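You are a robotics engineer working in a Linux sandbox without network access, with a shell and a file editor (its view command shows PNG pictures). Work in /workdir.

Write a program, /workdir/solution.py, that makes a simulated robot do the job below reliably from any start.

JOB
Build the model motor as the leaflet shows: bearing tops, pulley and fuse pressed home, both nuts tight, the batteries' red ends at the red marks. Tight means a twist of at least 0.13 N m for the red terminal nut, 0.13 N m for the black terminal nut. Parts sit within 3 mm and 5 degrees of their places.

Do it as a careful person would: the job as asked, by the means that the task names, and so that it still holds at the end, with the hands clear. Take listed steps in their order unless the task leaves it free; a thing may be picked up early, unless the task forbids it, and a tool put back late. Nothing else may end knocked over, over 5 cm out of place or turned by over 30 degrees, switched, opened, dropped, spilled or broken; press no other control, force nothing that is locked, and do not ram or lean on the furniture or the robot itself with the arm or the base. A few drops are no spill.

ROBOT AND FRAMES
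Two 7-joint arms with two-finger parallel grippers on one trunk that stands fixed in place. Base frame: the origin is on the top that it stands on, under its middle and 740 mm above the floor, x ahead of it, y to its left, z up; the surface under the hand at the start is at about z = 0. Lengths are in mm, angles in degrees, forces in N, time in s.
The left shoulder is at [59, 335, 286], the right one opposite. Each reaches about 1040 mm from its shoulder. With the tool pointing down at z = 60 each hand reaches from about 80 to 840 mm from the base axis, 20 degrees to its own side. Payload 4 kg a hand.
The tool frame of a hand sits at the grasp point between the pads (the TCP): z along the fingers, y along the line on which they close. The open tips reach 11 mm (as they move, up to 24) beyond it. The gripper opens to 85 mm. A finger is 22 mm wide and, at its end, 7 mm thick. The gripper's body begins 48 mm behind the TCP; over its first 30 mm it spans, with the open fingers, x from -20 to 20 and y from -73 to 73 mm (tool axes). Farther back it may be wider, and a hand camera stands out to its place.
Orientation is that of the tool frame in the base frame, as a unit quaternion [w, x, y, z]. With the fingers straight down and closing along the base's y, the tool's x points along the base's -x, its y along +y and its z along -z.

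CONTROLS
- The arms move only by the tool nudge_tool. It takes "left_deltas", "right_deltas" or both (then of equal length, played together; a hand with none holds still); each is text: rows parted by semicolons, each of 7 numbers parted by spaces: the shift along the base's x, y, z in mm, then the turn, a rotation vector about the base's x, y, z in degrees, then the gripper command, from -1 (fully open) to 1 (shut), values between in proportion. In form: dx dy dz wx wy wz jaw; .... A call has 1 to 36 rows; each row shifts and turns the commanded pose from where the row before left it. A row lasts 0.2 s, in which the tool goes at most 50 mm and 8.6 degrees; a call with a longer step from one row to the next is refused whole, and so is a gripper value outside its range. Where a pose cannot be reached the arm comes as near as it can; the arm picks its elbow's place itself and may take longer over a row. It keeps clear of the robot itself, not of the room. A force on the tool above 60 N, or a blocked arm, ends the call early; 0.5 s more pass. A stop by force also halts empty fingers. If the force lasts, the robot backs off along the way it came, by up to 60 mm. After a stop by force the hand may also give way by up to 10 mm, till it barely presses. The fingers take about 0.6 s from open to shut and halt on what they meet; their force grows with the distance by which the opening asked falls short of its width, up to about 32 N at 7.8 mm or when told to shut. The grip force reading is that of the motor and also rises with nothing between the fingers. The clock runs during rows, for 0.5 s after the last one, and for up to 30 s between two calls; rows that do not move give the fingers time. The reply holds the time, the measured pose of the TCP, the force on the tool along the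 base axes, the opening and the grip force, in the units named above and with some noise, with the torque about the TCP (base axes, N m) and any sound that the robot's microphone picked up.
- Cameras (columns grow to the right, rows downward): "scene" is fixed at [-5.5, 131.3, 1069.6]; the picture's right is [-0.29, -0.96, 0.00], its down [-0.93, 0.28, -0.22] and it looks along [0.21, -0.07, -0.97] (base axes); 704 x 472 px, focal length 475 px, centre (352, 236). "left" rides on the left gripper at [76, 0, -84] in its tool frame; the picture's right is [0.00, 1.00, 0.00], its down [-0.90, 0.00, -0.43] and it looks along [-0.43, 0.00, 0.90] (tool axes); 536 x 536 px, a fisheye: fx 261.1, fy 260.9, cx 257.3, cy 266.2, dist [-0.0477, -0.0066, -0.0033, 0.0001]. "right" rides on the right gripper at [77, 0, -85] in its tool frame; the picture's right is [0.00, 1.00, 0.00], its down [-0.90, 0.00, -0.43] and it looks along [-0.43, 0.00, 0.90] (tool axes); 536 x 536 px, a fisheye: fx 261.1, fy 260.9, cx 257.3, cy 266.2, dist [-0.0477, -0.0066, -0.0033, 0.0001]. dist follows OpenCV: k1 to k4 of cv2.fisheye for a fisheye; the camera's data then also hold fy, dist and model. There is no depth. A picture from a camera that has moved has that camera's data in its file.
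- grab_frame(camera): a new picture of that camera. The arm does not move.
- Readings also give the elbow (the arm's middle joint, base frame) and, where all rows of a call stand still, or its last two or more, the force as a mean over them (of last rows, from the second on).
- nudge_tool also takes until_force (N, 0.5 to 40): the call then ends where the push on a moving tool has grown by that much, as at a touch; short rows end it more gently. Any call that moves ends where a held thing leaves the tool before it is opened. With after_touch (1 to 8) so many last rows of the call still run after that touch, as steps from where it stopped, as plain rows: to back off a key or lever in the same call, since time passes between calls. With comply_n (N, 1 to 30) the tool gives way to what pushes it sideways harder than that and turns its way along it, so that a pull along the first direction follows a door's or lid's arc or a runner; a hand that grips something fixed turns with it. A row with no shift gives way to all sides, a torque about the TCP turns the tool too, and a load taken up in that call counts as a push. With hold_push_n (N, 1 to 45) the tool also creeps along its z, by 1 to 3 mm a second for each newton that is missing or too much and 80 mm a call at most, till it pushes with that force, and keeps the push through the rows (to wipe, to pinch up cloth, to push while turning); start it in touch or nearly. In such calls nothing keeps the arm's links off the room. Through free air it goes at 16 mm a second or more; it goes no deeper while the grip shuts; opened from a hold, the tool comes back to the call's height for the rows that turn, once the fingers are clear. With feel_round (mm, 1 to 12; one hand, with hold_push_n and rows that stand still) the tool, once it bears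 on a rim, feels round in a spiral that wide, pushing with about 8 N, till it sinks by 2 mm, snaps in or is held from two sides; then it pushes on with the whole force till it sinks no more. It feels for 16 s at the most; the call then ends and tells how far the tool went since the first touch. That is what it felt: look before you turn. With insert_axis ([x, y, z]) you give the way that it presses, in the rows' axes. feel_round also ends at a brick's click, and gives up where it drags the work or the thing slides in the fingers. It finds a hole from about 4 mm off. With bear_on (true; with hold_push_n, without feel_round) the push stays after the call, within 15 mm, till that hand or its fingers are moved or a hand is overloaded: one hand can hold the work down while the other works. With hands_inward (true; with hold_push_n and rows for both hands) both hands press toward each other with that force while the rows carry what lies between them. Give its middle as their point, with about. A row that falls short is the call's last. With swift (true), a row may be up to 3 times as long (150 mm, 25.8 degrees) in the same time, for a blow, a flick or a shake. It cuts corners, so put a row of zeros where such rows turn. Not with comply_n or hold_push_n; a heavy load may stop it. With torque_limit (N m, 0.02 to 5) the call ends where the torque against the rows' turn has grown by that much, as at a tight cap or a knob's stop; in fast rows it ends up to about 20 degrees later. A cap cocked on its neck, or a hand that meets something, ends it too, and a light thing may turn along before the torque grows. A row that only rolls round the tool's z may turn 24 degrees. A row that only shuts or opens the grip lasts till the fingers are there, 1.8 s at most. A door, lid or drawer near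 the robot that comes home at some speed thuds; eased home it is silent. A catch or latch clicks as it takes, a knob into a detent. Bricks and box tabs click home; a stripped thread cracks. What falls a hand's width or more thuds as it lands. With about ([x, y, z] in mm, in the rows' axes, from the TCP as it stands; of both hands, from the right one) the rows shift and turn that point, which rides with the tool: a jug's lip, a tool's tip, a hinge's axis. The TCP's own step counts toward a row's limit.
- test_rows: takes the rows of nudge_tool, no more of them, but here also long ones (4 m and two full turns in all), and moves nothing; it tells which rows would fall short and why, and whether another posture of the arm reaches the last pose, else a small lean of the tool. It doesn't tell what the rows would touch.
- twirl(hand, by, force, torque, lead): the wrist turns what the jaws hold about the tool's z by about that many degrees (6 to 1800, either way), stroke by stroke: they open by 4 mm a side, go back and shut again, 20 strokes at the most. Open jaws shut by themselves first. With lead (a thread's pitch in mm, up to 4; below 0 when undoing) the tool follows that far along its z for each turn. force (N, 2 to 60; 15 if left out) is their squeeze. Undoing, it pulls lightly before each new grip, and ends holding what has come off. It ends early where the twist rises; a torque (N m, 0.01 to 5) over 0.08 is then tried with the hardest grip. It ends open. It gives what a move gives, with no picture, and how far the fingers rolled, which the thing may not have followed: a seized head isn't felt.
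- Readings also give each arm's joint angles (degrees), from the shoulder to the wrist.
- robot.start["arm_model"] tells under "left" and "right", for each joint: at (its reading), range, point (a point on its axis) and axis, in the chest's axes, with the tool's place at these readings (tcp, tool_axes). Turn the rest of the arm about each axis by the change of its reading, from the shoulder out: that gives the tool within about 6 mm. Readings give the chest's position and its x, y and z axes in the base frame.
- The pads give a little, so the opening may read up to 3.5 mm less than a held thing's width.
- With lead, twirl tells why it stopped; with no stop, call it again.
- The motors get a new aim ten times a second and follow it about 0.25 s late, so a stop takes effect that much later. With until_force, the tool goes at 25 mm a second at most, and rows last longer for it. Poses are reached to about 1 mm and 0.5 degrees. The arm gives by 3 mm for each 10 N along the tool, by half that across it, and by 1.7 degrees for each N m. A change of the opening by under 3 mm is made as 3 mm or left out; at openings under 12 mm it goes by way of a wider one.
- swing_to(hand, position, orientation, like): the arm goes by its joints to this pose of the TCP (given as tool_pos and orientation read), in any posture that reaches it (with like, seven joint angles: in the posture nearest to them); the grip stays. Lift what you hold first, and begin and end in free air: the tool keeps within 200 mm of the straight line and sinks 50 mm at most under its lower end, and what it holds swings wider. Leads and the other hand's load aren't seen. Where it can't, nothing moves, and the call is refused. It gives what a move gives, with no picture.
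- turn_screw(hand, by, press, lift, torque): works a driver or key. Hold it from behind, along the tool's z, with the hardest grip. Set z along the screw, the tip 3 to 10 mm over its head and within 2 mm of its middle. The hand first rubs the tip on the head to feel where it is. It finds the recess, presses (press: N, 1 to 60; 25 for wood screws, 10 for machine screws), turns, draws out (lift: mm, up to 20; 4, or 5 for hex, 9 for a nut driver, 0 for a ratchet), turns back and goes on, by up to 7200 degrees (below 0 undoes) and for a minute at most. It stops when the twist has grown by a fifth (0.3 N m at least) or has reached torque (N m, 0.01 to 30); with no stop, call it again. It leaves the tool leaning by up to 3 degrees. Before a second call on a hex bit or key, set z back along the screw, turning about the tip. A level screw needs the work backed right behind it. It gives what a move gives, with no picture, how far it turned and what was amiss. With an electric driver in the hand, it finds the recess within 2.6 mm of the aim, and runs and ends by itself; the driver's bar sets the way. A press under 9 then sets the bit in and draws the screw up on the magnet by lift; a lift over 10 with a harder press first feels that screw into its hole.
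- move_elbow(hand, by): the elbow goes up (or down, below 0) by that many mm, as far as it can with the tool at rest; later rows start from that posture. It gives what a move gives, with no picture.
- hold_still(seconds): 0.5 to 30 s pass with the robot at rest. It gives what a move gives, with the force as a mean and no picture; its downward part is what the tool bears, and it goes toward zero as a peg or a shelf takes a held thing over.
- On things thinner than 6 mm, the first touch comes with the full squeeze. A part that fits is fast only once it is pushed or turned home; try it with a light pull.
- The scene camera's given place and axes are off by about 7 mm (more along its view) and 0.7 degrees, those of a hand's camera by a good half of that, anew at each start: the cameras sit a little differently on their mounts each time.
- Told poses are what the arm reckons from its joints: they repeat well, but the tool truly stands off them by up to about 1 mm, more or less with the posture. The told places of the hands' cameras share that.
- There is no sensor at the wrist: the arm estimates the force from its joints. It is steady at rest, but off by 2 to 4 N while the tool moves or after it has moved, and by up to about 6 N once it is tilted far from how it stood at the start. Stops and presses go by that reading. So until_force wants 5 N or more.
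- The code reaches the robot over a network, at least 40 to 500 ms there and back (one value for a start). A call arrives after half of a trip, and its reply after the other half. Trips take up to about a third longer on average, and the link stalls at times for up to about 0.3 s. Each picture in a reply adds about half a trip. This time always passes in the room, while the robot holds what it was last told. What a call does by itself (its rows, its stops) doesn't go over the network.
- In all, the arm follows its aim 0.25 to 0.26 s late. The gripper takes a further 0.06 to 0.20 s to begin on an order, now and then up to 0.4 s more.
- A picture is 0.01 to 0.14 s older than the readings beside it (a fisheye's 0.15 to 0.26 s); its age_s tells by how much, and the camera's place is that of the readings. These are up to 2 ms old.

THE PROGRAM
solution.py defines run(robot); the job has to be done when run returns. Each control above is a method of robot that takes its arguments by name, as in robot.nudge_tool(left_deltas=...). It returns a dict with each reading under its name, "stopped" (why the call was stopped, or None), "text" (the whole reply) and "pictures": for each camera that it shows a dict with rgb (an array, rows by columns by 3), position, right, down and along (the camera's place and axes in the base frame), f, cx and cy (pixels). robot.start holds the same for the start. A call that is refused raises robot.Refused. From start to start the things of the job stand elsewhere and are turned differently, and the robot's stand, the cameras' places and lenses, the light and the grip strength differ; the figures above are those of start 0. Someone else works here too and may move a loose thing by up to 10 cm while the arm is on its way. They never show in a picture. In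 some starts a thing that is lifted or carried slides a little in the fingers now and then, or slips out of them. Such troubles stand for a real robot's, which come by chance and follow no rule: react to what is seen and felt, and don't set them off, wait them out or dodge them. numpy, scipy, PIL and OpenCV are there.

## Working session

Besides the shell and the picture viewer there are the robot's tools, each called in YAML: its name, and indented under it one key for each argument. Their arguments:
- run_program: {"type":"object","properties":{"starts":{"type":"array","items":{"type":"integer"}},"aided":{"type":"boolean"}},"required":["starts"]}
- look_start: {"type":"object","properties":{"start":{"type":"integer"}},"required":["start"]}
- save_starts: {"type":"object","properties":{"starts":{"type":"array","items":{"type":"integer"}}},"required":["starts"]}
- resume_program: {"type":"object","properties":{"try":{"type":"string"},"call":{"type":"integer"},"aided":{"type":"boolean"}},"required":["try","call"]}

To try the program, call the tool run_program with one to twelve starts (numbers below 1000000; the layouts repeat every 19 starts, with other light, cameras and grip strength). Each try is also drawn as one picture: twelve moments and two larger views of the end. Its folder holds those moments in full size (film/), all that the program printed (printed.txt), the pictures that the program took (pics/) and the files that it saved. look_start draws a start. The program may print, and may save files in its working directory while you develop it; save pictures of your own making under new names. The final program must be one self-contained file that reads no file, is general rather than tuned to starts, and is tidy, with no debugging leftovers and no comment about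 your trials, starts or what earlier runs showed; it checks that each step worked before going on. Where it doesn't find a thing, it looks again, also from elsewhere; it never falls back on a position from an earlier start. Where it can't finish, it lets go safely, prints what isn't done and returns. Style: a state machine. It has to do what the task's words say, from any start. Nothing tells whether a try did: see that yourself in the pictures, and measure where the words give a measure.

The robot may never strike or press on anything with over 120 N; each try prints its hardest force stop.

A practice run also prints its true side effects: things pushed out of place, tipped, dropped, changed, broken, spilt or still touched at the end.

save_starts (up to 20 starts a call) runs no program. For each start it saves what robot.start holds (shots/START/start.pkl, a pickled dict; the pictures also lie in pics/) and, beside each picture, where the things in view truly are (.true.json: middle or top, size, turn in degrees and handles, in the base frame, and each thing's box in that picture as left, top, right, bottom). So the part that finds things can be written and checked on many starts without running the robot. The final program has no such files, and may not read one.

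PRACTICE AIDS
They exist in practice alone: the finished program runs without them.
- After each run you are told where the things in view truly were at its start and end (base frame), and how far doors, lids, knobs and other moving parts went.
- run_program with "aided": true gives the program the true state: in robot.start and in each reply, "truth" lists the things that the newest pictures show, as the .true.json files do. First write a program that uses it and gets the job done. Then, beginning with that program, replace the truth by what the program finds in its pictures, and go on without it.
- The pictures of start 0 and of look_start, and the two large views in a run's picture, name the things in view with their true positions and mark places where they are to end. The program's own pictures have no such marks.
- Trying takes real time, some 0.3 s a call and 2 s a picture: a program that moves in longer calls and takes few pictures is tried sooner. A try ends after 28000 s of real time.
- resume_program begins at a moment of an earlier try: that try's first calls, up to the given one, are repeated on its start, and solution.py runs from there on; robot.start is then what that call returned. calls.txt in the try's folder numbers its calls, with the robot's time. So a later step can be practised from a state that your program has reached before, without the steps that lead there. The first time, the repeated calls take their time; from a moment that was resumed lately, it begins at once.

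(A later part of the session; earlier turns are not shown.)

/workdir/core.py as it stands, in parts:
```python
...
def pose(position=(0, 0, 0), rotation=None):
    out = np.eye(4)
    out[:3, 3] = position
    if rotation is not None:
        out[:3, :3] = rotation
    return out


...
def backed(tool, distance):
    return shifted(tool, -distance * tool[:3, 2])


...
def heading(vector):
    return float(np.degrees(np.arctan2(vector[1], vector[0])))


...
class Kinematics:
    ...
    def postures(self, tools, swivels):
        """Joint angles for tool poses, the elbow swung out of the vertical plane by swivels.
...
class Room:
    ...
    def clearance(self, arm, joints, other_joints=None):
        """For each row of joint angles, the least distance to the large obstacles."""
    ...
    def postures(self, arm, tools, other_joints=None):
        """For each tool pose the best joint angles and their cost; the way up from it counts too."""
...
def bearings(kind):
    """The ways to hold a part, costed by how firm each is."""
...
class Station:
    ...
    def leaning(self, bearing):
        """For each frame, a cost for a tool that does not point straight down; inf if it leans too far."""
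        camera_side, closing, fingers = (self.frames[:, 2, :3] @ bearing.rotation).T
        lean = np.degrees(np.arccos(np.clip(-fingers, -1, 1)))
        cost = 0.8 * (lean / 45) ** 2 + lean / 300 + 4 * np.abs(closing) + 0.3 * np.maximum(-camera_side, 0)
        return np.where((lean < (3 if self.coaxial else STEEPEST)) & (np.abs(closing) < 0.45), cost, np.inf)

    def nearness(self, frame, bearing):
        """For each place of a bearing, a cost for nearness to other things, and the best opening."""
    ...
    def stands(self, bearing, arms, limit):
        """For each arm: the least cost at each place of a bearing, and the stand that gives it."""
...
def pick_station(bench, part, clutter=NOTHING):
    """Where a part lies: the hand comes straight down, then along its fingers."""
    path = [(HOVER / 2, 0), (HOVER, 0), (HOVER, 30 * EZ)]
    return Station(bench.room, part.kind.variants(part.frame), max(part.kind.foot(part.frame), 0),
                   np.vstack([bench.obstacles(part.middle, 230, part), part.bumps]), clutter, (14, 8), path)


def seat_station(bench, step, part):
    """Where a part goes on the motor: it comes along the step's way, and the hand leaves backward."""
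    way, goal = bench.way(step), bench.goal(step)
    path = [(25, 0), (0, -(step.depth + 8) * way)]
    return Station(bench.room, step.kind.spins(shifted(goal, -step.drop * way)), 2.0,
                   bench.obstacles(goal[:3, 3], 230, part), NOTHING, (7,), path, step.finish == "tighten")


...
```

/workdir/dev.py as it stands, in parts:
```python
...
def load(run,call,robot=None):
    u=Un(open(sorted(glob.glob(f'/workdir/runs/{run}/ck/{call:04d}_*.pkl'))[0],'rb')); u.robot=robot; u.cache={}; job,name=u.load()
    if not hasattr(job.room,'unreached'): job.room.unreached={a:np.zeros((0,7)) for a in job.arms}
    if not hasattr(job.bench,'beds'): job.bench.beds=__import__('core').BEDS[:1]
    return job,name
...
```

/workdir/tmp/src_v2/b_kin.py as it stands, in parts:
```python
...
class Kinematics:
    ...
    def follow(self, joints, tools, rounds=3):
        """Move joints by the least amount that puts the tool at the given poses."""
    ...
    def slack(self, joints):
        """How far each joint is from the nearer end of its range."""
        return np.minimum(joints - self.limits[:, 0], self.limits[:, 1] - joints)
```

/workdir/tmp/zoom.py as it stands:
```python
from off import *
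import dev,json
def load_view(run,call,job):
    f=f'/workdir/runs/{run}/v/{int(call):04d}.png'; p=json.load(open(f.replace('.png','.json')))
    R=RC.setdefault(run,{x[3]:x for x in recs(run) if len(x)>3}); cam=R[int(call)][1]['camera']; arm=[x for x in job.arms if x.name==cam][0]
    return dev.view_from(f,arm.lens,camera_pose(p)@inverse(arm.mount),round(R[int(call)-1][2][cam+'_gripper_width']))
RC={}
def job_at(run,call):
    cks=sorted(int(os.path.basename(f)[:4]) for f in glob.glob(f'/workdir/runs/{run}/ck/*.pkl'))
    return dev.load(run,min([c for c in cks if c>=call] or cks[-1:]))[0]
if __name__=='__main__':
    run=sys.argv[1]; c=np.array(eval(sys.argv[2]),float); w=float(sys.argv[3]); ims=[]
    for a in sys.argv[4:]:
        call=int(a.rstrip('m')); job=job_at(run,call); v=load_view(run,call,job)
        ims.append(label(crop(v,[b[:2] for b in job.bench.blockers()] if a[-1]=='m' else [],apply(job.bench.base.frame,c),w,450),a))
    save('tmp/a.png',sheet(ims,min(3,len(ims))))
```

```bash
cd /workdir && for r in 036_start110 030_start91 038_start123 038_start124 038_start127; do echo $r; ./sl $r fuse | grep -E " (first|stop|plan|TROUBLE|plug|short|HEARD) " | cut -c1-140 | head -40; done; cat > tmp/f129.py <<'EOF'
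from zoom import *
job,n=dev.load('038_start129',918); print(n)
b=job.bench; print([(p.kind.name,np.round(p.middle)) for p in b.loose], b.base.frame[:3,3], heading(b.base.frame[:3,0]), {a.name:np.round(v) for a,v in job.room.unreached.items()})
print({k:np.round(v[:3,3]-STEP[k].seat[:3,3],1).tolist() for k,v in b.built.items()})
step=STEP['fuse']; part=[p for p in b.loose if p.kind is FUSE][0]
seat=seat_station(b,step,part)
for br in bearings(FUSE):
    l=seat.leaning(br).min()
    if np.isfinite(l):
        fr=seat.frames[0]; near=seat.nearness(fr,br)[0]
        tool=fr@pose(br.places[br.costs.argmin()],br.rotation)
        st=[round(float(job.room.postures(a,[tool])[1][0]),1) for a in job.arms]
        print(np.round(br.rotation[:,2],2),np.round(br.rotation[:,1],1),np.round(br.rotation[:,0],1),round(br.width,1),'lean',round(l,2),'near',round(near.min(),2),'strain',st)
EOF
./py tmp/f129.py | awk 'NR<4 || /18.8/'
```

```text
036_start110
796 plan right 5.36 18.8 33 [60, 30] [ 0. -19.5 21.8] 
811 TROUBLE the fingers did not close on the part
819 TROUBLE the part is not where it was
843 plan right 5.36 18.8 33 [60, 30] [ 0. -19.5 21.8] 
870 short 6.0 of 6.6 [-0.13 0.2 ]
870 plug (0, 0) [-0.19 -0.14 6.05]
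873 short 6.4 of 6.6 [ 0.97 -0.1 ]
873 plug (0, 1.3) [-0. 0.98 6.45]
876 short 7.9 of 6.6 [-1.13 0.5 ]
876 plug (0, -1.3) [-0.38 -1.17 7.85]
879 short 6.7 of 6.6 [2.37 0.1 ]
879 plug (0, 2.4) [-0.34 2.35 6.75]
882 short 7.8 of 6.6 [-2.73 -0.6 ]
882 plug (0, -2.4) [ 0.87 -2.65 7.75]
885 short 6.2 of 6.6 [ 1.57 -0.6 ]
885 plug (0, 0.5) [0.43 1.63 6.25]
886 HEARD snap
904 plan right 3.53 26.0 40 [4, 0] [-0. 0. 21.1] 
926 short 1.3 of 8.4 [-0.3 0.13]
944 plan right 4.85 26.0 40 [17, 9] [ 2.9 0. 21.9] 
969 short 2.0 of 8.4 [0.06 0.22]
030_start91
1192 plan right 5.34 18.8 33 [60, 30] [ 0. -19.5 21.8] 
1220 short 5.5 of 6.6 [ 0.33 -0.33]
1220 plug (0, 0) [0.3 0.38 5.52]
1223 short 5.9 of 6.6 [ 1.33 -0.33]
1223 plug (0, 1.3) [0.2 1.37 5.92]
1226 short 6.9 of 6.6 [-1.27 0.27]
1226 plug (0, -1.3) [-0.15 -1.27 6.92]
1229 short 6.2 of 6.6 [ 2.23 -0.33]
1229 plug (0, 2.4) [0.11 2.27 6.22]
1232 short 7.0 of 6.6 [-2.87 -0.23]
1232 plug (0, -2.4) [ 0.5 -2.82 7.03]
1235 short 7.0 of 6.6 [-0.07 0.37]
1235 plug (0, 0.5) [-0.36 -0.09 7.02]
1238 short 5.3 of 6.6 [ 0.73 -0.63]
1238 plug (0, -0.6) [0.56 0.8 5.32]
1239 HEARD snap
1257 plan right 3.59 26.0 40 [4, 0] [-0. 0. 21.1] 
1279 short 1.2 of 8.4 [-0.4 0.22]
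1304 plan right 4.91 26.0 40 [17, 9] [ 2.9 0. 21.9] 
1326 short 1.6 of 8.4 [-0.04 0.11]
038_start123
765 plan left 6.31 18.8 33 [0, 0] [ -0. -22.4 2.8] STAGE
777 TROUBLE a finger met something on its way down
783 plan left 6.52 18.8 33 [0, 0] [ 0. 22.5 9.3] STAGE
794 TROUBLE a finger met something on its way down
810 plan left 8.28 18.8 33 [23, 22] [ 0. 26.1 6.2] STAGE
821 TROUBLE a finger met something on its way down
837 TROUBLE there is no way to take the part
845 plan left 5.07 25.1 39 [0, 0] [ 2.2 -21.9 5.7] STAGE
876 plan left 4.94 18.8 33 [52, 37] [ 0. -21.3 21.1] 
904 short 5.2 of 6.6 [-0.41 -0.31]
904 plug (0, 0) [ 0.36 -0.36 5.23]
907 short 5.7 of 6.6 [ 1.29 -0.81]
907 plug (0, 1.3) [0.6 1.4 5.73]
910 short 6.4 of 6.6 [-1.31 0.49]
910 plug (0, -1.3) [-0.29 -1.37 6.43]
913 short 5.7 of 6.6 [ 2.09 -0.71]
913 plug (0, 2.4) [0.38 2.18 5.73]
916 short 6.8 of 6.6 [-2.71 0.39]
916 plug (0, -2.4) [ 0.02 -2.74 6.83]
919 short 5.5 of 6.6 [ 0.59 -0.71]
919 plug (0, 0.5) [0.61 0.69 5.53]
920 HEARD snap
941 plan right 1.98 26.0 40 [0, 0] [ 7.2 0. 19.9] 
963 short 2.6 of 8.4 [-0.03 0.17]
981 plan right 2.68 26.0 40 [9, 9] [ 2.9 0. 21.9] 
987 plan right 2.69 26.0 40 [8, 9] [ 2.9 0. 21.9] 
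1008 short 3.3 of 8.4 [0.02 0.85]
038_start124
649 plan left 2.39 18.8 33 [0, 0] [ 0. 22.5 1.4] STAGE
678 plan right 5.07 18.8 33 [52, 37] [ 0. -21.3 21.1] 
705 short 6.7 of 6.6 [-0.35 0. ]
705 plug (0, 0) [ 0.06 -0.36 6.74]
708 short 7.1 of 6.6 [0.45 0.3 ]
708 plug (0, 1.3) [-0.39 0.36 7.14]
712 short 6.7 of 6.6 [-0.95 0.5 ]
712 plug (0, -1.3) [-0.31 -1.05 6.74]
715 short 7.7 of 6.6 [ 2.75 -1.1 ]
715 plug (0, 2.4) [0.53 2.89 7.65]
718 short 6.6 of 6.6 [-2.75 0.6 ]
718 plug (0, -2.4) [-0.05 -2.83 6.63]
719 HEARD snap
738 plan right 1.85 26.0 40 [2, 0] [-0. 0. 19.3] 
744 plan right 1.86 26.0 40 [0, 0] [-0. 0. 19.9] 
765 short 2.4 of 8.4 [1.38 0.41]
783 plan right 3.26 26.0 40 [8, 9] [-8. 0. 21.5] 
805 short 1.3 of 8.4 [0.29 0.1 ]
038_start127
893 plan left 2.95 18.8 27 [0, 0] [ 0. -23.3 -6.5] STAGE
923 plan left 5.28 18.8 33 [45, 45] [ 0. -22.8 19.9] 
950 short 7.3 of 6.6 [ 0.36 -0.54]
950 plug (0, 0) [0.55 0.32 7.26]
955 short 8.8 of 6.6 [-0.18 0.73]
955 plug (0, 1.3) [-0.74 -0.17 8.76]
961 short 8.6 of 6.6 [-0.45 0.74]
961 plug (0, -1.3) [-0.76 -0.44 8.58]
968 short 10.2 of 6.6 [0.73 0.71]
968 plug (0, 2.4) [-0.69 0.74 10.24]
974 short 9.8 of 6.6 [0.38 1.38]
974 plug (0, -2.4) [-1.37 0.41 9.8 ]
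981 short 9.1 of 6.6 [-3.68 -0.45]
981 plug (0, 0.5) [ 0.3 -3.71 9.06]
985 short 8.0 of 6.6 [-0.74 -0.74]
985 plug (0, -0.6) [ 0.7 -0.79 7.96]
991 short 10.4 of 6.6 [2.07 0.13]
991 plug (0, 3.5) [-0.06 2.05 10.37]
995 short 6.0 of 6.6 [-6.54 -0.34]
995 plug (0, -3.5) [ 0.08 -6.56 6.05]
998 short 2.6 of 6.6 [-6.97 0.27]
1000 TROUBLE the part would not go in
1016 plan left 5.28 18.8 33 [45, 45] [ 0. -22.8 19.9] 
1044 short 8.3 of 6.6 [ 0.69 -0.64]
1044 plug (0, 0) [0.66 0.66 8.27]
1050 short 9.8 of 6.6 [0.09 0.07]
1050 plug (0, 1.3) [-0.07 0.08 9.79]
1054 short 7.2 of 6.6 [-0.01 -0.34]
1054 plug (0, -1.3) [ 0.33 -0.03 7.17]
1060 short 8.7 of 6.6 [1.91 1.06]
1060 plug (0, 2.4) [-0.99 1.95 8.72]
1064 short 6.1 of 6.6 [-2.81 -0.84]
1064 plug (0, -2.4) [ 0.71 -2.85 6.06]
1067 short 5.8 of 6.6 [-4.84 -0.06]
1069 TROUBLE the part would not go in
1085 plan left 5.28 18.8 33 [45, 45] [ 0. -22.8 19.9] 
1112 short 7.5 of 6.6 [ 0.24 -0.53]
1112 plug (0, 0) [0.53 0.21 7.48]
1115 short 8.1 of 6.6 [ 0.44 -0.23]
1115 plug (0, 1.3) [0.24 0.42 8.08]
prepare
[('battery', array([111., 237.,  14.])), ('battery', array([185., 334.,  18.])), ('fuse', array([138.,  20.,   3.]))] [276.92263519  39.09726017  -0.31223336] -97.09559913689488 {'left': array([], shape=(0, 7), dtype=float64), 'right': array([], shape=(0, 7), dtype=float64)}
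{'yoke': [-0.0, -0.4, 0.0], 'red magnet': [-0.5, 0.2, -0.0], 'blue magnet': [0.1, -0.8, 0.0], 'rear post': [-0.2, -0.0, -0.0], 'front post': [-0.1, -0.1, 0.0], 'armature': [0.0, -0.4, 0.2], 'rear bearing top': [0.2, 0.1, 0.0], 'front bearing top': [0.4, 0.2, 0.0], 'pulley': [0.4, 0.4, -0.0], 'red side brush holder': [0.1, -0.4, 0.0], 'black side brush holder': [-0.2, -0.1, -0.0], 'red nut': [-0.0, -0.4, -0.1], 'black nut': [0.1, -0.1, -0.0]}
[ 0.    0.92 -0.38] [-1.  0.  0.] [ 0.  -0.4 -0.9] 18.8 lean 2.3 near inf strain [inf, inf]
[ 0.    0.87 -0.5 ] [-1.  0.  0.] [ 0.  -0.5 -0.9] 18.8 lean 1.88 near inf strain [inf, inf]
[ 0.    0.79 -0.61] [-1.  0.  0.] [ 0.  -0.6 -0.8] 18.8 lean 1.5 near 0.0 strain [inf, inf]
[ 0.    0.71 -0.71] [-1.  0.  0.] [ 0.  -0.7 -0.7] 18.8 lean 1.16 near 0.0 strain [inf, inf]
[ 0.    0.61 -0.79] [-1.  0.  0.] [ 0.  -0.8 -0.6] 18.8 lean 0.86 near 0.0 strain [2.0, 1.9]
[ 0.    0.5  -0.87] [-1.  0.  0.] [ 0.  -0.9 -0.5] 18.8 lean 0.61 near 0.0 strain [1.1, 1.0]
[ 0.    0.38 -0.92] [-1.  0.  0.] [ 0.  -0.9 -0.4] 18.8 lean 0.39 near 0.0 strain [0.4, 0.4]
[ 0.    0.26 -0.97] [-1.  0.  0.] [ 0.  -1.  -0.3] 18.8 lean 0.22 near 0.0 strain [0.0, 0.0]
[ 0.    0.13 -0.99] [-1.  0.  0.] [ 0.  -1.  -0.1] 18.8 lean 0.09 near 0.0 strain [0.0, 0.0]
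[ 0.  0. -1.] [-1.  0.  0.] [ 0. -1. -0.] 18.8 lean 0.0 near 0.0 strain [0.0, 0.0]
[ 0.   -0.13 -0.99] [-1.  0.  0.] [ 0.  -1.   0.1] 18.8 lean 0.05 near 0.0 strain [0.0, 0.0]
[ 0.   -0.26 -0.97] [-1.  0.  0.] [ 0.  -1.   0.3] 18.8 lean 0.14 near 0.0 strain [0.0, 0.0]
[ 0.   -0.38 -0.92] [-1.  0.  0.] [ 0.  -0.9  0.4] 18.8 lean 0.28 near 0.28 strain [0.0, 0.0]
[ 0.   -0.5  -0.87] [-1.  0.  0.] [ 0.  -0.9  0.5] 18.8 lean 0.46 near inf strain [0.0, 0.0]
[ 0.   -0.61 -0.79] [-1.  0.  0.] [ 0.  -0.8  0.6] 18.8 lean 0.69 near inf strain [0.0, 0.0]
[ 0.   -0.71 -0.71] [-1.  0.  0.] [ 0.  -0.7  0.7] 18.8 lean 0.96 near inf strain [0.0, 0.0]
[ 0.   -0.79 -0.61] [-1.  0.  0.] [ 0.  -0.6  0.8] 18.8 lean 1.27 near inf strain [0.4, 0.5]
[ 0.   -0.87 -0.5 ] [-1.  0.  0.] [ 0.  -0.5  0.9] 18.8 lean 1.63 near inf strain [inf, inf]
[ 0.   -0.92 -0.38] [-1.  0.  0.] [ 0.  -0.4  0.9] 18.8 lean 2.03 near inf strain [inf, inf]
[ 0.   -0.92 -0.38] [1. 0. 0.] [ 0.   0.4 -0.9] 18.8 lean 2.31 near inf strain [inf, inf]
[ 0.   -0.87 -0.5 ] [1. 0. 0.] [ 0.   0.5 -0.9] 18.8 lean 1.89 near inf strain [inf, inf]
[ 0.   -0.79 -0.61] [1. 0. 0.] [ 0.   0.6 -0.8] 18.8 lean 1.51 near inf strain [0.3, 0.3]
[ 0.   -0.71 -0.71] [1. 0. 0.] [ 0.   0.7 -0.7] 18.8 lean 1.17 near inf strain [0.0, 0.0]
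[ 0.   -0.61 -0.79] [1. 0. 0.] [ 0.   0.8 -0.6] 18.8 lean 0.87 near inf strain [0.0, 0.0]
[ 0.   -0.5  -0.87] [1. 0. 0.] [ 0.   0.9 -0.5] 18.8 lean 0.61 near inf strain [0.0, 0.0]
[ 0.   -0.38 -0.92] [1. 0. 0.] [ 0.   0.9 -0.4] 18.8 lean 0.39 near 0.28 strain [0.0, 0.0]
[ 0.   -0.26 -0.97] [1. 0. 0.] [ 0.   1.  -0.3] 18.8 lean 0.22 near 0.0 strain [0.0, 0.0]
[ 0.   -0.13 -0.99] [1. 0. 0.] [ 0.   1.  -0.1] 18.8 lean 0.09 near 0.0 strain [0.0, 0.0]
[ 0. -0. -1.] [1. 0. 0.] [ 0.  1. -0.] 18.8 lean 0.0 near 0.0 strain [0.0, 0.0]
[ 0.    0.13 -0.99] [1. 0. 0.] [0.  1.  0.1] 18.8 lean 0.05 near 0.0 strain [0.0, 0.0]
[ 0.    0.26 -0.97] [1. 0. 0.] [0.  1.  0.3] 18.8 lean 0.14 near 0.0 strain [0.0, 0.0]
[ 0.    0.38 -0.92] [1. 0. 0.] [0.  0.9 0.4] 18.8 lean 0.28 near 0.0 strain [0.0, 0.0]
[ 0.    0.5  -0.87] [1. 0. 0.] [0.  0.9 0.5] 18.8 lean 0.46 near 0.0 strain [0.1, 0.0]
[ 0.    0.61 -0.79] [1. 0. 0.] [0.  0.8 0.6] 18.8 lean 0.68 near 0.0 strain [3.1, 2.4]
[ 0.    0.71 -0.71] [1. 0. 0.] [0.  0.7 0.7] 18.8 lean 0.95 near 0.0 strain [inf, inf]
[ 0.    0.79 -0.61] [1. 0. 0.] [0.  0.6 0.8] 18.8 lean 1.26 near 0.0 strain [inf, inf]
[ 0.    0.87 -0.5 ] [1. 0. 0.] [0.  0.5 0.9] 18.8 lean 1.62 near 0.0 strain [inf, inf]
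[ 0.    0.92 -0.38] [1. 0. 0.] [0.  0.4 0.9] 18.8 lean 2.02 near 0.0 strain [inf, inf]
```

```bash
cd /workdir && cat > tmp/f129.py <<'EOF'
from zoom import *
for run,call in (('038_start129',837),('036_start110',796)):
    job,n=dev.load(run,call); print(n)
    b=job.bench; print(np.round(b.base.frame[:3,3],1), heading(b.base.frame[:3,0]), job.room.leaflet[:3,3], job.room.sides)
    step=STEP['fuse']; part=[p for p in b.loose if p.kind is FUSE][0]
    seat=seat_station(b,step,part); src=pick_station(b,part)
    print(np.round(part.frame,2))
    for br in bearings(FUSE):
        l=seat.leaning(br).min(); l2=src.leaning(br).min()
        if np.isfinite(l+l2):
            there=seat.stands(br,job.arms,np.inf); here=src.stands(br,job.arms,np.inf)
            if not there: continue
            print(np.round(br.rotation[:,2],2),np.round(br.rotation[:,1],1),round(br.width,1),'lean',round(l,2),round(l2,2),
              {a.name:(int(np.isfinite(c).sum()),round(float(c.min()),2)) for a,(c,s) in there.items()},{a.name:(int(np.isfinite(c).sum()),round(float(c.min()),2)) for a,(c,s) in here.items()},
              {a.name:round(float((there[a][0]+here[a][0]+br.costs).min()),2) for a in there if a in here})
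EOF
./py tmp/f129.py | cut -c1-230
```

```text
prepare
[276.9  39.1  -0.3] -97.09559913689488 [468.  64.   0.] [np.float64(-621.0), np.float64(577.0)]
[[  0.91  -0.    -0.4  376.11]
 [ -0.4   -0.    -0.91 377.51]
 [  0.     1.    -0.     7.98]
 [  0.     0.     0.     1.  ]]
[ 0.    0.61 -0.79] [-1.  0.  0.] 18.8 lean 0.86 1.26 {'left': (132, 1.89), 'right': (132, 1.8)} {'left': (18, 2.15), 'right': (18, 1.28)} {'left': 6.85, 'right': 5.9}
[ 0.    0.5  -0.87] [-1.  0.  0.] 18.8 lean 0.61 1.62 {'left': (143, 1.17), 'right': (143, 1.12)} {'left': (16, 2.15), 'right': (16, 1.69)} {'left': 5.92, 'right': 5.42}
[ 0.    0.38 -0.92] [-1.  0.  0.] 18.8 lean 0.39 2.03 {'left': (158, 0.59), 'right': (158, 0.59)} {} {}
[ 0.   -0.38 -0.92] [-1.  0.  0.] 18.8 lean 0.28 2.3 {'left': (29, 0.56), 'right': (29, 0.56)} {} {}
[ 0.   -0.38 -0.92] [1. 0. 0.] 18.8 lean 0.39 2.03 {'left': (28, 0.68), 'right': (28, 0.68)} {} {}
[ 0.    0.38 -0.92] [1. 0. 0.] 18.8 lean 0.28 2.3 {'left': (158, 0.28), 'right': (158, 0.28)} {} {}
[ 0.    0.5  -0.87] [1. 0. 0.] 18.8 lean 0.46 1.88 {'left': (143, 0.5), 'right': (143, 0.46)} {} {}
[ 0.    0.61 -0.79] [1. 0. 0.] 18.8 lean 0.68 1.5 {'left': (132, 2.24), 'right': (132, 1.87)} {} {}
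prepare
[279.1  36.2  -0.3] -95.66937890981151 [468.  64.   0.] [np.float64(-621.0), 570.0]
[[  0.91   0.    -0.42 376.29]
 [ -0.42  -0.    -0.91 376.52]
 [ -0.     1.    -0.     8.  ]
 [  0.     0.     0.     1.  ]]
[ 0.    0.61 -0.79] [-1.  0.  0.] 18.8 lean 0.87 1.26 {'left': (132, 1.77), 'right': (132, 1.77)} {'left': (18, 2.2), 'right': (18, 1.28)} {'left': 6.78, 'right': 5.87}
[ 0.    0.5  -0.87] [-1.  0.  0.] 18.8 lean 0.61 1.62 {'left': (143, 1.06), 'right': (143, 1.06)} {'left': (16, 2.17), 'right': (16, 1.69)} {'left': 5.84, 'right': 5.36}
[ 0.    0.38 -0.92] [-1.  0.  0.] 18.8 lean 0.4 2.03 {'left': (158, 0.53), 'right': (158, 0.53)} {} {}
[ 0.   -0.38 -0.92] [-1.  0.  0.] 18.8 lean 0.28 2.3 {'left': (28, 0.54), 'right': (28, 0.54)} {} {}
[ 0.   -0.38 -0.92] [1. 0. 0.] 18.8 lean 0.39 2.03 {'left': (27, 0.66), 'right': (27, 0.66)} {} {}
[ 0.    0.38 -0.92] [1. 0. 0.] 18.8 lean 0.28 2.3 {'left': (158, 0.28), 'right': (158, 0.28)} {} {}
[ 0.    0.5  -0.87] [1. 0. 0.] 18.8 lean 0.46 1.88 {'left': (143, 0.46), 'right': (143, 0.46)} {} {}
[ 0.    0.61 -0.79] [1. 0. 0.] 18.8 lean 0.69 1.5 {'left': (132, 2.08), 'right': (132, 1.95)} {} {}
```

```bash
cd /workdir && cat src/g_arm.py src/b_kin.py; cat > tmp/f129.py <<'EOF'
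from zoom import *
for run,call in (('038_start129',837),('036_start110',796)):
    job,n=dev.load(run,call); print(n)
    b=job.bench; room=job.room
    step=STEP['fuse']; part=[p for p in b.loose if p.kind is FUSE][0]
    seat=seat_station(b,step,part); src=pick_station(b,part)
    for br in bearings(FUSE):
        l=seat.leaning(br).min(); l2=src.leaning(br).min()
        if np.isfinite(l+l2):
            there=seat.stands(br,job.arms,np.inf); here=src.stands(br,job.arms,np.inf)
            for a in there:
                if a not in here: continue
                tot=there[a][0]+here[a][0]+br.costs; k=tot.argmin(); g=pose(br.places[k],br.rotation)
                for end,back in ((here[a][1][k],45),(there[a][1][k],15)):
                    tool=end.frame@g
                    q,e=a.kinematics.follow([end.joints]*2,[tool,backed(tool,back)],4)
                    print(a.name,round(tot[k],2),back,np.round(end.joints),'err',np.round(e,1),'clear',np.round(room.clearance(a,np.vstack([end.joints,q]))),'slack',np.round(a.kinematics.slack(np.vstack([end.joints,q])).min(1)),a.kinematics.slack(q).argmin(1))
EOF
./py tmp/f129.py | cut -c1-230
```

```text
# ---------------------------------------------------------------------------
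# The hands and arms
# ---------------------------------------------------------------------------

class Trouble(Exception):
    """A move or a check has failed; the state machine decides what to do about it."""


class Refusal(Trouble):
    """The robot would not make a move, and nothing has moved."""


class Overreach(Trouble):
    """The arm could not follow a move to its end."""


FULL_OPENING = 85.0
PAD_LENGTH, PAD_HALF_WIDTH = 37.5, 11.0
TOUCH, PRESS = 6.0, 28.0
TIGHT, PITCH = 0.19, 1.0
NOTHING = np.zeros((0, 3))

# Spheres (x, y, z, radius) that hold a hand and its wrist, in the tool frame.
HAND_SPHERES = np.array(
    [(0, s * y, z, r) for s in BOTH for y, z, r in ((18, 8, 22), (38, -30, 28), (48, -70, 28))]
    + [(0, 0, -80, 42), (-44, 0, -105, 28), (82, 0, -100, 32), (58, 20, -160, 36), (58, -20, -160, 36)]
    + [(0, 0, z, 48) for z in (-130, -175, -220, -265, -310)], float)


def fingertip(width):
    """How far the fingertips reach beyond the TCP at a given opening."""
    return np.sqrt(55 ** 2 - ((width - 13) / 2) ** 2) - 30.9


@lru_cache(None)
def hand_boxes(width):
    """Low and high corners of the boxes that hold the half of a hand on the tool's +y side."""
    tip, y = fingertip(width), width / 2
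    return np.array([
        [(-11, y, tip - PAD_LENGTH), (11, y + 7.5, tip)],
        [(-11, y, tip - 40), (11, y + 13, tip - 7)],
        [(-14, y, tip - 55), (14, y + 20, tip - 38)],
        [(-14.5, y, tip - 60), (14.5, y + 32, tip - 44)],
        [(-20, y, -50), (20, y / 2 + 51, tip - 56)],
        [(-21, 0, -97), (21, 75, -48)],
        [(-42, 0, -190), (42, 44, -94)],
        [(-61, 0, -130), (-30, 23, -78)],
        [(40, 0, -132), (108, 25, -73)],
        [(35, 0, -192), (92, 48, -122)]])


@lru_cache(None)
def hand_shape(width):
    """The part of a hand that its own camera sees."""
    return Shape([Box((a[0], b[0]), (s * a[1], s * b[1]), (a[2], b[2]), "hand")
                  for a, b in hand_boxes(width)[:6] for s in BOTH])


@lru_cache(None)
def hand_corners(width):
    half = np.vstack([corners(*box) for box in hand_boxes(width)])
    return np.vstack([half, half * (1, -1, 1)])


def hand_clearance(tool, width, points):
    """The least distance between the hand and any of the points."""
    local = apply(inverse(tool), points)
    local[:, 1] = np.abs(local[:, 1])
    least = np.inf
    for low, high in hand_boxes(width):
        out = np.maximum(low - local, local - high)
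        least = min(least, np.maximum(np.maximum(out[:, 0], out[:, 1]), out[:, 2]).min(initial=np.inf))
    return least


def finger_ends(width, back=0.0):
    """Points across both fingers, a distance back from their tips."""
    return np.array([(x, side * (width / 2 + y), fingertip(width) - back)
                     for x in (-9, 0, 9) for y in (1, 6) for side in BOTH])


def overlap(tool, width, points):
    """How far the pads reach over the faces of a part of that width, given by points on it."""
    x, y, z = apply(inverse(tool), points).T
    return fingertip(width) - z[(np.abs(x) < PAD_HALF_WIDTH) & (np.abs(y) > width / 2 - 1.5)].min(initial=np.inf)


def tool_pose(reply, name):
    w, *vector = reply[name + "_orientation"]
    return pose(reply[name + "_tool_pos"], Rotation.from_quat([*vector, w]).as_matrix())


class Arm:
    """One arm with its hand and camera: its latest readings and its plain moves."""

    def __init__(self, robot, name, sounds):
        start = robot.start
        chest = pose(start["chest position"], Rotation.from_matrix(np.array(start["chest axes"]).T).as_matrix())
        self.robot, self.name, self.lens, self.sounds = robot, name, Lens(), sounds
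        self.kinematics = Kinematics(start["arm_model"][name], chest)
        self.side = np.sign(self.kinematics.shoulder[1])
        self.mount = inverse(tool_pose(start, name)) @ camera_pose(start["pictures"][name])
        self.jaw = -1.0
        self.load, self.calibrated = NOTHING, False
        self.read(start)

    def read(self, reply):
        self.tool = tool_pose(reply, self.name)
        self.joints = np.array(reply[self.name + "_joint angles"], float)
        self.width = float(reply[self.name + "_gripper_width"])
        self.sounds += [sound.strip() for sound in str(reply.get("heard") or "").split(",") if sound]
        trace('read', reply)
        return reply

    def call(self, control, **arguments):
        try:
            return self.read(getattr(self.robot, control)(**arguments))
        except self.robot.Refused as refusal:
            raise Refusal(f"{control} was refused: {refusal}") from None

    def spheres(self, joints):
        """Centres, for each row of joint angles, and radii of spheres that hold the arm and hand."""
        tools, points, _ = self.kinematics.forward(joints)
        hand = HAND_SPHERES[:, :3] @ tools[:, :3, :3].transpose(0, 2, 1) + tools[:, None, :3, 3]
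        links = [points[:, a, None] + np.linspace(0.25, 1, 5)[:, None] * (points[:, b] - points[:, a])[:, None]
                 for a, b in ((5, 3), (3, 1))]
        return np.concatenate([hand, *links], 1), np.r_[HAND_SPHERES[:, 3], np.full(10, 55.0)]

    def lowest(self, tool):
        """Height of the lowest point of the hand and its load."""
        return apply(tool, np.vstack([hand_corners(30), self.load]))[:, 2].min()

    def nudge(self, steps, **options):
        """Play rows of six numbers each, with the grip as it is."""
        rows = "; ".join(" ".join(f"{v:.3f}" for v in (*step, self.jaw)) for step in steps)
        return self.call("nudge_tool", **{self.name + "_deltas": rows}, **options)

    def steps_to(self, goal, pace, start=None):
        start = self.tool if start is None else start
        distance, angle = gap(start, goal)
        count = int(min(max(distance / pace + 0.8, angle / 7 + 1), 34))
        return [np.r_[goal[:3, 3] - start[:3, 3], rotvec(goal[:3, :3] @ start[:3, :3].T)] / count] * count

    def slide(self, goal, pace=24.0):
        """Go straight to a pose through free air."""
        reply = self.nudge(self.steps_to(goal, pace))
        if not reply["stopped"] and 1.5 < gap(self.tool, goal)[0] < 12:
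            reply = self.nudge(self.steps_to(goal, pace))
        self.check_arrival(reply, goal)

    def check_arrival(self, reply, goal):
        distance, angle = gap(self.tool, goal)
        if reply["stopped"]:
            raise Trouble(f"the {self.name} arm was {reply['stopped']}")
        if distance > 6 or angle > 4:
            raise Overreach(f"the {self.name} arm fell {distance:.0f} mm short")

    def probe(self, goal, pace=1.2, force=TOUCH):
        """Go slowly toward a pose; tells whether something was touched on the way."""
        return self.nudge(self.steps_to(goal, pace), until_force=force)["stopped"] is not None

    def swing(self, goal, joints):
        x, y, z, w = Rotation.from_matrix(goal[:3, :3]).as_quat()
        reply = self.call("swing_to", hand=self.name, position=goal[:3, 3].tolist(),
                          orientation=[float(v) for v in (w, x, y, z)], like=joints.tolist())
        self.check_arrival(reply, goal)

    def open_to(self, width):
        jaw = float(np.clip(1 - 2 * width / FULL_OPENING, -1, 1))
        if jaw != self.jaw:
            self.jaw = jaw
            self.nudge([np.zeros(6)])

    def twirl(self, angle):
        """Screw a nut down by an angle; tells how far the fingers rolled and whether it resisted."""
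        reply = self.call("twirl", hand=self.name, by=angle, force=15, torque=TIGHT, lead=PITCH)
        trace('twirl', reply.get("fingers rolled"), reply["stopped"], self.tool[:3, 3], self.width)
        self.jaw = 1 - 2 * self.width / FULL_OPENING
        return abs(reply.get("fingers rolled", 0.0)), "torque asked" in str(reply["stopped"])

    def look(self):
        self.call("hold_still", seconds=0.5)
        picture = self.robot.grab_frame(camera=self.name)["pictures"][self.name]
        self.tool = camera_pose(picture) @ inverse(self.mount)
        return View(picture, self.lens, [(hand_shape(round(self.width)), self.tool, 1.0)])


# ---------------------------------------------------------------------------
# Arm kinematics
# ---------------------------------------------------------------------------

def spin(axis, angles):
    """Rotation matrices about one axis, for an array of angles in radians."""
    k = np.cross(np.eye(3), axis)
    return (np.eye(3) + np.sin(angles)[:, None, None] * k
            + (1 - np.cos(angles))[:, None, None] * (k @ k))


class Kinematics:
    """Forward and inverse kinematics of one arm, built from the robot's own arm model."""

    def __init__(self, model, chest):
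        self.at = np.array(model["at"], float)
        self.limits = np.array(model["range"], float)
        self.points = apply(chest, model["point"])
        self.axes = unit(model["axis"]) @ chest[:3, :3].T
        tool = Rotation.from_matrix(np.array(model["tool_axes"]).T).as_matrix()
        self.tool = chest @ pose(model["tcp"], tool)
        tool, points, directions = (a[0] for a in self.forward(np.zeros((1, 7))))
        self.signs = np.sign(directions[:, 1] + directions[:, 2])
        self.shoulder = np.array([*points[0, :2], points[1, 2]])
        self.upper = points[3, 2] - points[1, 2]
        self.fore = points[5, 2] - points[3, 2]
        self.hand = tool[2, 3] - points[5, 2]
        self.flange = tool[:3, :3]

    def forward(self, joints):
        """Tool poses, joint places and joint axes for rows of joint angles."""
        angles = np.radians(np.atleast_2d(joints) - self.at)
        frame = np.tile(np.eye(4), (len(angles), 1, 1))
        step = frame.copy()
        points, directions = [], []
        for i, (point, axis) in enumerate(zip(self.points, self.axes)):
            points.append(frame[:, :3, :3] @ point + frame[:, :3, 3])
            directions.append(frame[:, :3, :3] @ axis)
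            step[:, :3, :3] = spin(axis, angles[:, i])
            step[:, :3, 3] = point - step[:, :3, :3] @ point
            frame = frame @ step
        return frame @ self.tool, np.stack(points, 1), np.stack(directions, 1)

    def postures(self, tools, swivels):
        """Joint angles for tool poses, the elbow swung out of the vertical plane by swivels.

        A pose that is out of reach gives NaN."""
        tools = np.asarray(tools).reshape(-1, 4, 4)
        swivels = np.radians(np.broadcast_to(swivels, len(tools)))[:, None]
        reach = tools[:, :3, 3] - self.hand * tools[:, :3, 2] - self.shoulder
        length = np.linalg.norm(reach, axis=1, keepdims=True)
        line = reach / length
        along = (self.upper ** 2 - self.fore ** 2 + length ** 2) / (2 * length)
        height = np.sqrt(np.maximum(self.upper ** 2 - along ** 2, 1.0))
        side = unit(np.cross(line, EZ))
        up = np.cross(side, line)
        elbow = along * line + height * (np.cos(swivels) * up + np.sin(swivels) * side)
        ahead = np.where((elbow[:, :2] * line[:, :2]).sum(1) < 0, -1.0, 1.0)
        q1 = np.arctan2(ahead * elbow[:, 1], ahead * elbow[:, 0])
        q2 = np.arctan2(ahead * np.hypot(elbow[:, 0], elbow[:, 1]), elbow[:, 2])
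        frame = spin(EZ, q1) @ spin(EY, q2)
        fore = np.einsum("nji,nj->ni", frame, reach - elbow)
        q3 = np.arctan2(fore[:, 1], fore[:, 0])
        q4 = np.arctan2(np.hypot(fore[:, 0], fore[:, 1]), fore[:, 2])
        frame = frame @ spin(EZ, q3) @ spin(EY, q4)
        wrist = frame.transpose(0, 2, 1) @ tools[:, :3, :3] @ self.flange.T
        flip = np.where(wrist[:, 0, 2] < -0.5 * np.abs(wrist[:, 1, 2]), -1.0, 1.0)
        q5 = np.arctan2(flip * wrist[:, 1, 2], flip * wrist[:, 0, 2])
        q6 = flip * np.arccos(np.clip(wrist[:, 2, 2], -1, 1))
        q7 = np.arctan2(flip * wrist[:, 2, 1], -flip * wrist[:, 2, 0])
        joints = np.degrees(np.stack([q1, q2, q3, q4, q5, q6, q7], 1)) * self.signs
        joints, error = self.follow(joints, tools)
        joints[error > 0.5] = np.nan
        return joints

    def follow(self, joints, tools, rounds=3):
        """Move joints by the least amount that puts the tool at the given poses."""
        joints = np.array(joints, float).reshape(-1, 7)
        tools = np.asarray(tools).reshape(-1, 4, 4)
        for i in range(rounds + 1):
            now, points, directions = self.forward(joints)
            rotation = Rotation.from_matrix(tools[:, :3, :3] @ now[:, :3, :3].transpose(0, 2, 1))
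            error = np.hstack([tools[:, :3, 3] - now[:, :3, 3], 300 * rotation.as_rotvec()])
            if i == rounds:
                break
            lever = now[:, None, :3, 3] - points
            jacobian = np.concatenate([np.cross(directions, lever), 300 * directions], 2)
            normal = jacobian.transpose(0, 2, 1) @ jacobian + 25 * np.eye(6)
            step = (jacobian @ np.linalg.solve(normal, error[..., None]))[..., 0]
            joints += np.clip(np.degrees(step), -20, 20)
        return joints, np.linalg.norm(error, axis=1)

    def slack(self, joints):
        """How far each joint is from the nearer end of its range."""
        return np.minimum(joints - self.limits[:, 0], self.limits[:, 1] - joints)
prepare
left 6.85 45 [  74.   67.   43.  136.   50.   12. -163.] err [0. 0.] clear [63. 72. 95.] slack [ 9.  8. 10.] [3 3]
left 6.85 15 [ 97.  42.   0. 131.  82.  38.  11.] err [0. 0.] clear [  7.  -5. -12.] slack [14. 14. 14.] [3 3]
right 5.9 45 [ 66.  62.  -0.  92.   1. -26.  -0.] err [0. 0.] clear [63. 72. 95.] slack [53. 52. 44.] [3 3]
right 5.9 15 [ 96.  43.   0. 126.  64.  41.  16.] err [0. 0.] clear [  7.  -5. -12.] slack [19. 19. 20.] [3 3]
left 5.92 45 [ 17.  75. -38. 131.  83.  94. 155.] err [0. 0.] clear [37. 49. 72.] slack [14. 14. 16.] [3 3]
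left 5.92 15 [ 90.  38.   0. 131.  77.  30.  22.] err [0. 0.] clear [19.  8.  6.] slack [14. 14. 14.] [3 3]
right 5.42 45 [ 66.  65.  -0.  95.   1. -40.  -0.] err [0. 0.] clear [37. 49. 72.] slack [50. 48. 40.] [3 3]
right 5.42 15 [ 90.  39.   0. 127.  61.  34.  25.] err [0. 0.] clear [19.  8.  6.] slack [18. 18. 19.] [3 3]
prepare
left 6.78 45 [  74.   67.   42.  137.   54.   11. -167.] err [0. 0.] clear [63. 75. 99.] slack [ 8.  8. 10.] [3 3]
left 6.78 15 [ 96.  42.   0. 130.  80.  38.  13.] err [0. 0.] clear [  8.  -4. -12.] slack [15. 15. 16.] [3 3]
right 5.87 45 [ 66.  62.  -0.  92.  -1. -26.   1.] err [0. 0.] clear [63. 75. 99.] slack [53. 52. 44.] [3 3]
right 5.87 15 [ 96.  43.   0. 128.  67.  40.  15.] err [0. 0.] clear [  8.  -4. -12.] slack [17. 18. 18.] [3 3]
left 5.84 45 [ 18.  75. -38. 131.  84.  94. 155.] err [0. 0.] clear [37. 49. 72.] slack [14. 13. 15.] [3 3]
left 5.84 15 [ 90.  38.   0. 129.  75.  31.  24.] err [0. 0.] clear [22. 11.  8.] slack [16. 16. 16.] [3 3]
right 5.36 45 [ 66.  65.  -0.  95.  -1. -40.   0.] err [0. 0.] clear [37. 49. 72.] slack [50. 48. 39.] [3 3]
right 5.36 15 [ 90.  39.   0. 129.  64.  34.  24.] err [0. 0.] clear [22. 11.  8.] slack [16. 17. 17.] [3 3]
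```

```bash
cd /workdir && ./lg 038_start127 923 1000 "colour|steady" | cut -c1-150; ./sl 038_start127 fuse | tail -42 | head -36 | cut -c1-150
```

```text
923 refind (0.97, ([420.3, 0.6, 3. ]), ([1.6, 2.3]), -0.5)
923 == prepare fuse
923 first 0.0 5.28
923 plan left 5.28 18.8 33 [45, 45] [ 0. -22.8 19.9] 
923 == approach fuse
930 refind (0.82, ([419.8, 0.6, 4. ]), ([1.1, 3.1]), 0.9)
930 == pick fuse
934 touched [1. 0.1 1.4] 5.99 1.03
936 closed 18.9 18.8 [0.4 0.1 1. ]
938 grasp 0.45 [0.42 0.04 0. ]
939 == carry fuse
944 hold 0.60 0.54 0.47 0.34 0.19 0.23 0.22 -0.0
944 base 0.69 [ 0.04 -0.79 0.61] 0.9
945 == insert fuse
947 hold 0.51 0.52 0.28 0.43 0.50 0.54 0.39 0.0
947 base 0.73 [ 0.11 -0.49 -0.12] 0.8
948 lined [ 0.25 -0.54 0.36]
950 short 7.3 of 6.6 [ 0.36 -0.54]
950 plug (0, 0) [0.55 0.32 7.26]
955 hold 0.66 0.54 -0.0
955 short 8.8 of 6.6 [-0.18 0.73]
955 plug (0, 1.3) [-0.74 -0.17 8.76]
961 hold 0.66 0.60 -0.0
961 short 8.6 of 6.6 [-0.45 0.74]
961 plug (0, -1.3) [-0.76 -0.44 8.58]
968 hold 0.56 0.56 0.27 -0.0
968 short 10.2 of 6.6 [0.73 0.71]
968 plug (0, 2.4) [-0.69 0.74 10.24]
974 hold 0.45 0.42 0.0
974 short 9.8 of 6.6 [0.38 1.38]
974 plug (0, -2.4) [-1.37 0.41 9.8 ]
981 hold 0.33 0.35 -0.0
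981 short 9.1 of 6.6 [-3.68 -0.45]
981 plug (0, 0.5) [ 0.3 -3.71 9.06]
985 short 8.0 of 6.6 [-0.74 -0.74]
985 plug (0, -0.6) [ 0.7 -0.79 7.96]
991 hold 0.58 0.58 0.28 0.0
991 short 10.4 of 6.6 [2.07 0.13]
991 plug (0, 3.5) [-0.06 2.05 10.37]
995 short 6.0 of 6.6 [-6.54 -0.34]
995 plug (0, -3.5) [ 0.08 -6.56 6.05]
998 hold 0.77 0.35 -0.1
998 short 2.6 of 6.6 [-6.97 0.27]
1000 TROUBLE the part would not go in
1000 == recover fuse
1322 T inhand [-0.1 0.2 1. ] tilt 21 4
1325 hold 0.66 0.67 0.20 0.16 0.12 0.15 0.14 0.1
1325 T inhand [ 0.1 -0.3 -0. ] tilt 21 4
1327 lined [-0.1 -0.61 0.52]
1328 short 1.8 of 8.4 [-0.2 -0.01]
1330 == verify front battery
1341 check front battery [(0.61, 1.2), (0.63, 1.8), (0.62, 2.0), (0.29, 6.9), (0.61, 2.1), (0.57, 3.6)] [-1.1 -0.2 0. ]
1341 colour 460 0.8 0.61
1341 == inspect None
1354 check yoke [(0.67, 0.5), (0.67, 1.5), (0.62, 1.7), (0.6, 1.6), (0.63, 6.0)] [ 0. 0.4 -0. ]
1354 colour 225 0.92 0.67
1354 check red magnet [(0.76, 0.4), (0.77, 1.3), (0.76, 1.0), (0.62, 5.6), (0.69, 4.2), (0.71, 3.7), (0.77, 1.4)] [-0.2 0.4 -0.1]
1354 colour 456 0.97 0.76
1354 check blue magnet [(0.76, 0.4), (0.76, 0.7), (0.75, 0.7), (0.59, 3.6), (0.71, 1.1), (0.63, 3.4), (0.64, 5.3)] [0.1 0.6 0.1]
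1354 colour 456 0.97 0.76
1354 check rear post [(0.77, 0.6), (0.81, 1.4), (0.77, 1.8), (0.69, 2.4), (0.7, 2.2), (0.72, 1.9), (0.78, 1.9)] [-0.3 0.1 0. ]
1354 colour 9 0.0 0.77
1354 check front post [(0.72, 0.3), (0.7, 0.4), (0.74, 2.2), (0.59, 1.9), (0.7, 2.2), (0.57, 1.9), (0.74, 2.3)] [0.1 0.1 0. ]
1354 colour 7 0.0 0.72
1354 check armature [(0.61, 1.1), (0.61, 1.3), (0.61, 1.2), (0.36, 12.7), (0.6, 1.5), (0.46, 1.9), (0.61, 1.3)] [-0.7 0.1 0.3]
1354 colour 1691 0.85 0.61
1354 check rear bearing top [(0.82, 0.2), (0.82, 0.6), (0.8, 0.7), (0.79, 1.1), (0.76, 0.9), (0.79, 1.0), (0.79, 1.0)] [-0.2 0.1 0.2]
1354 colour 704 0.97 0.82
1354 check front bearing top [(0.86, 0.5), (0.87, 0.6), (0.87, 0.7), (0.87, 0.7), (0.83, 1.2), (0.86, 0.9), (0.87, 0.8)] [-0.3 -0. 0.1]
1354 colour 704 0.99 0.86
1354 check pulley [(0.67, 0.5), (0.67, 0.6), (0.63, 0.6), (0.39, 5.9), (0.65, 0.7), (0.64, 0.6), (0.64, 0.6)] [-0.3 -0.3 0.1]
1354 colour 401 0.99 0.67
1354 check red side brush holder [(0.71, 1.0), (0.74, 1.3), (0.74, 1.6), (0.67, 1.4), (0.71, 1.2), (0.73, 1.7), (0.71, 1.4)] [ 0.6 -0.5 0.1]
1354 colour 160 0.54 0.71
1354 check black side brush holder [(0.68, 0.4), (0.71, 1.0), (0.71, 1.2), (0.66, 1.2), (0.68, 1.1), (0.64, 1.2), (0.68, 1.7)] [-0. -0.3 0.1]
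1354 colour 156 0.83 0.68
1354 check red nut [(0.78, 0.1), (0.79, 0.5), (0.79, 0.5), (0.77, 1.0), (0.76, 0.8), (0.79, 0.8), (0.77, 0.5)] [ 0. -0.1 -0.1]
1354 colour 416 0.99 0.78
1354 check black nut [(0.56, 0.2), (0.57, 0.9), (0.57, 0.9), (0.57, 2.1), (0.55, 1.7), (0.55, 1.1), (0.59, 1.3)] [-0.2 -0.1 -0.1]
1354 colour 416 0.87 0.56
1354 check fuse [(0.69, 0.4), (0.71, 0.8), (0.65, 0.7), (0.64, 2.1), (0.6, 1.9), (0.63, 3.0), (0.75, 1.5)] [ 0.3 -0.2 -0. ]
```

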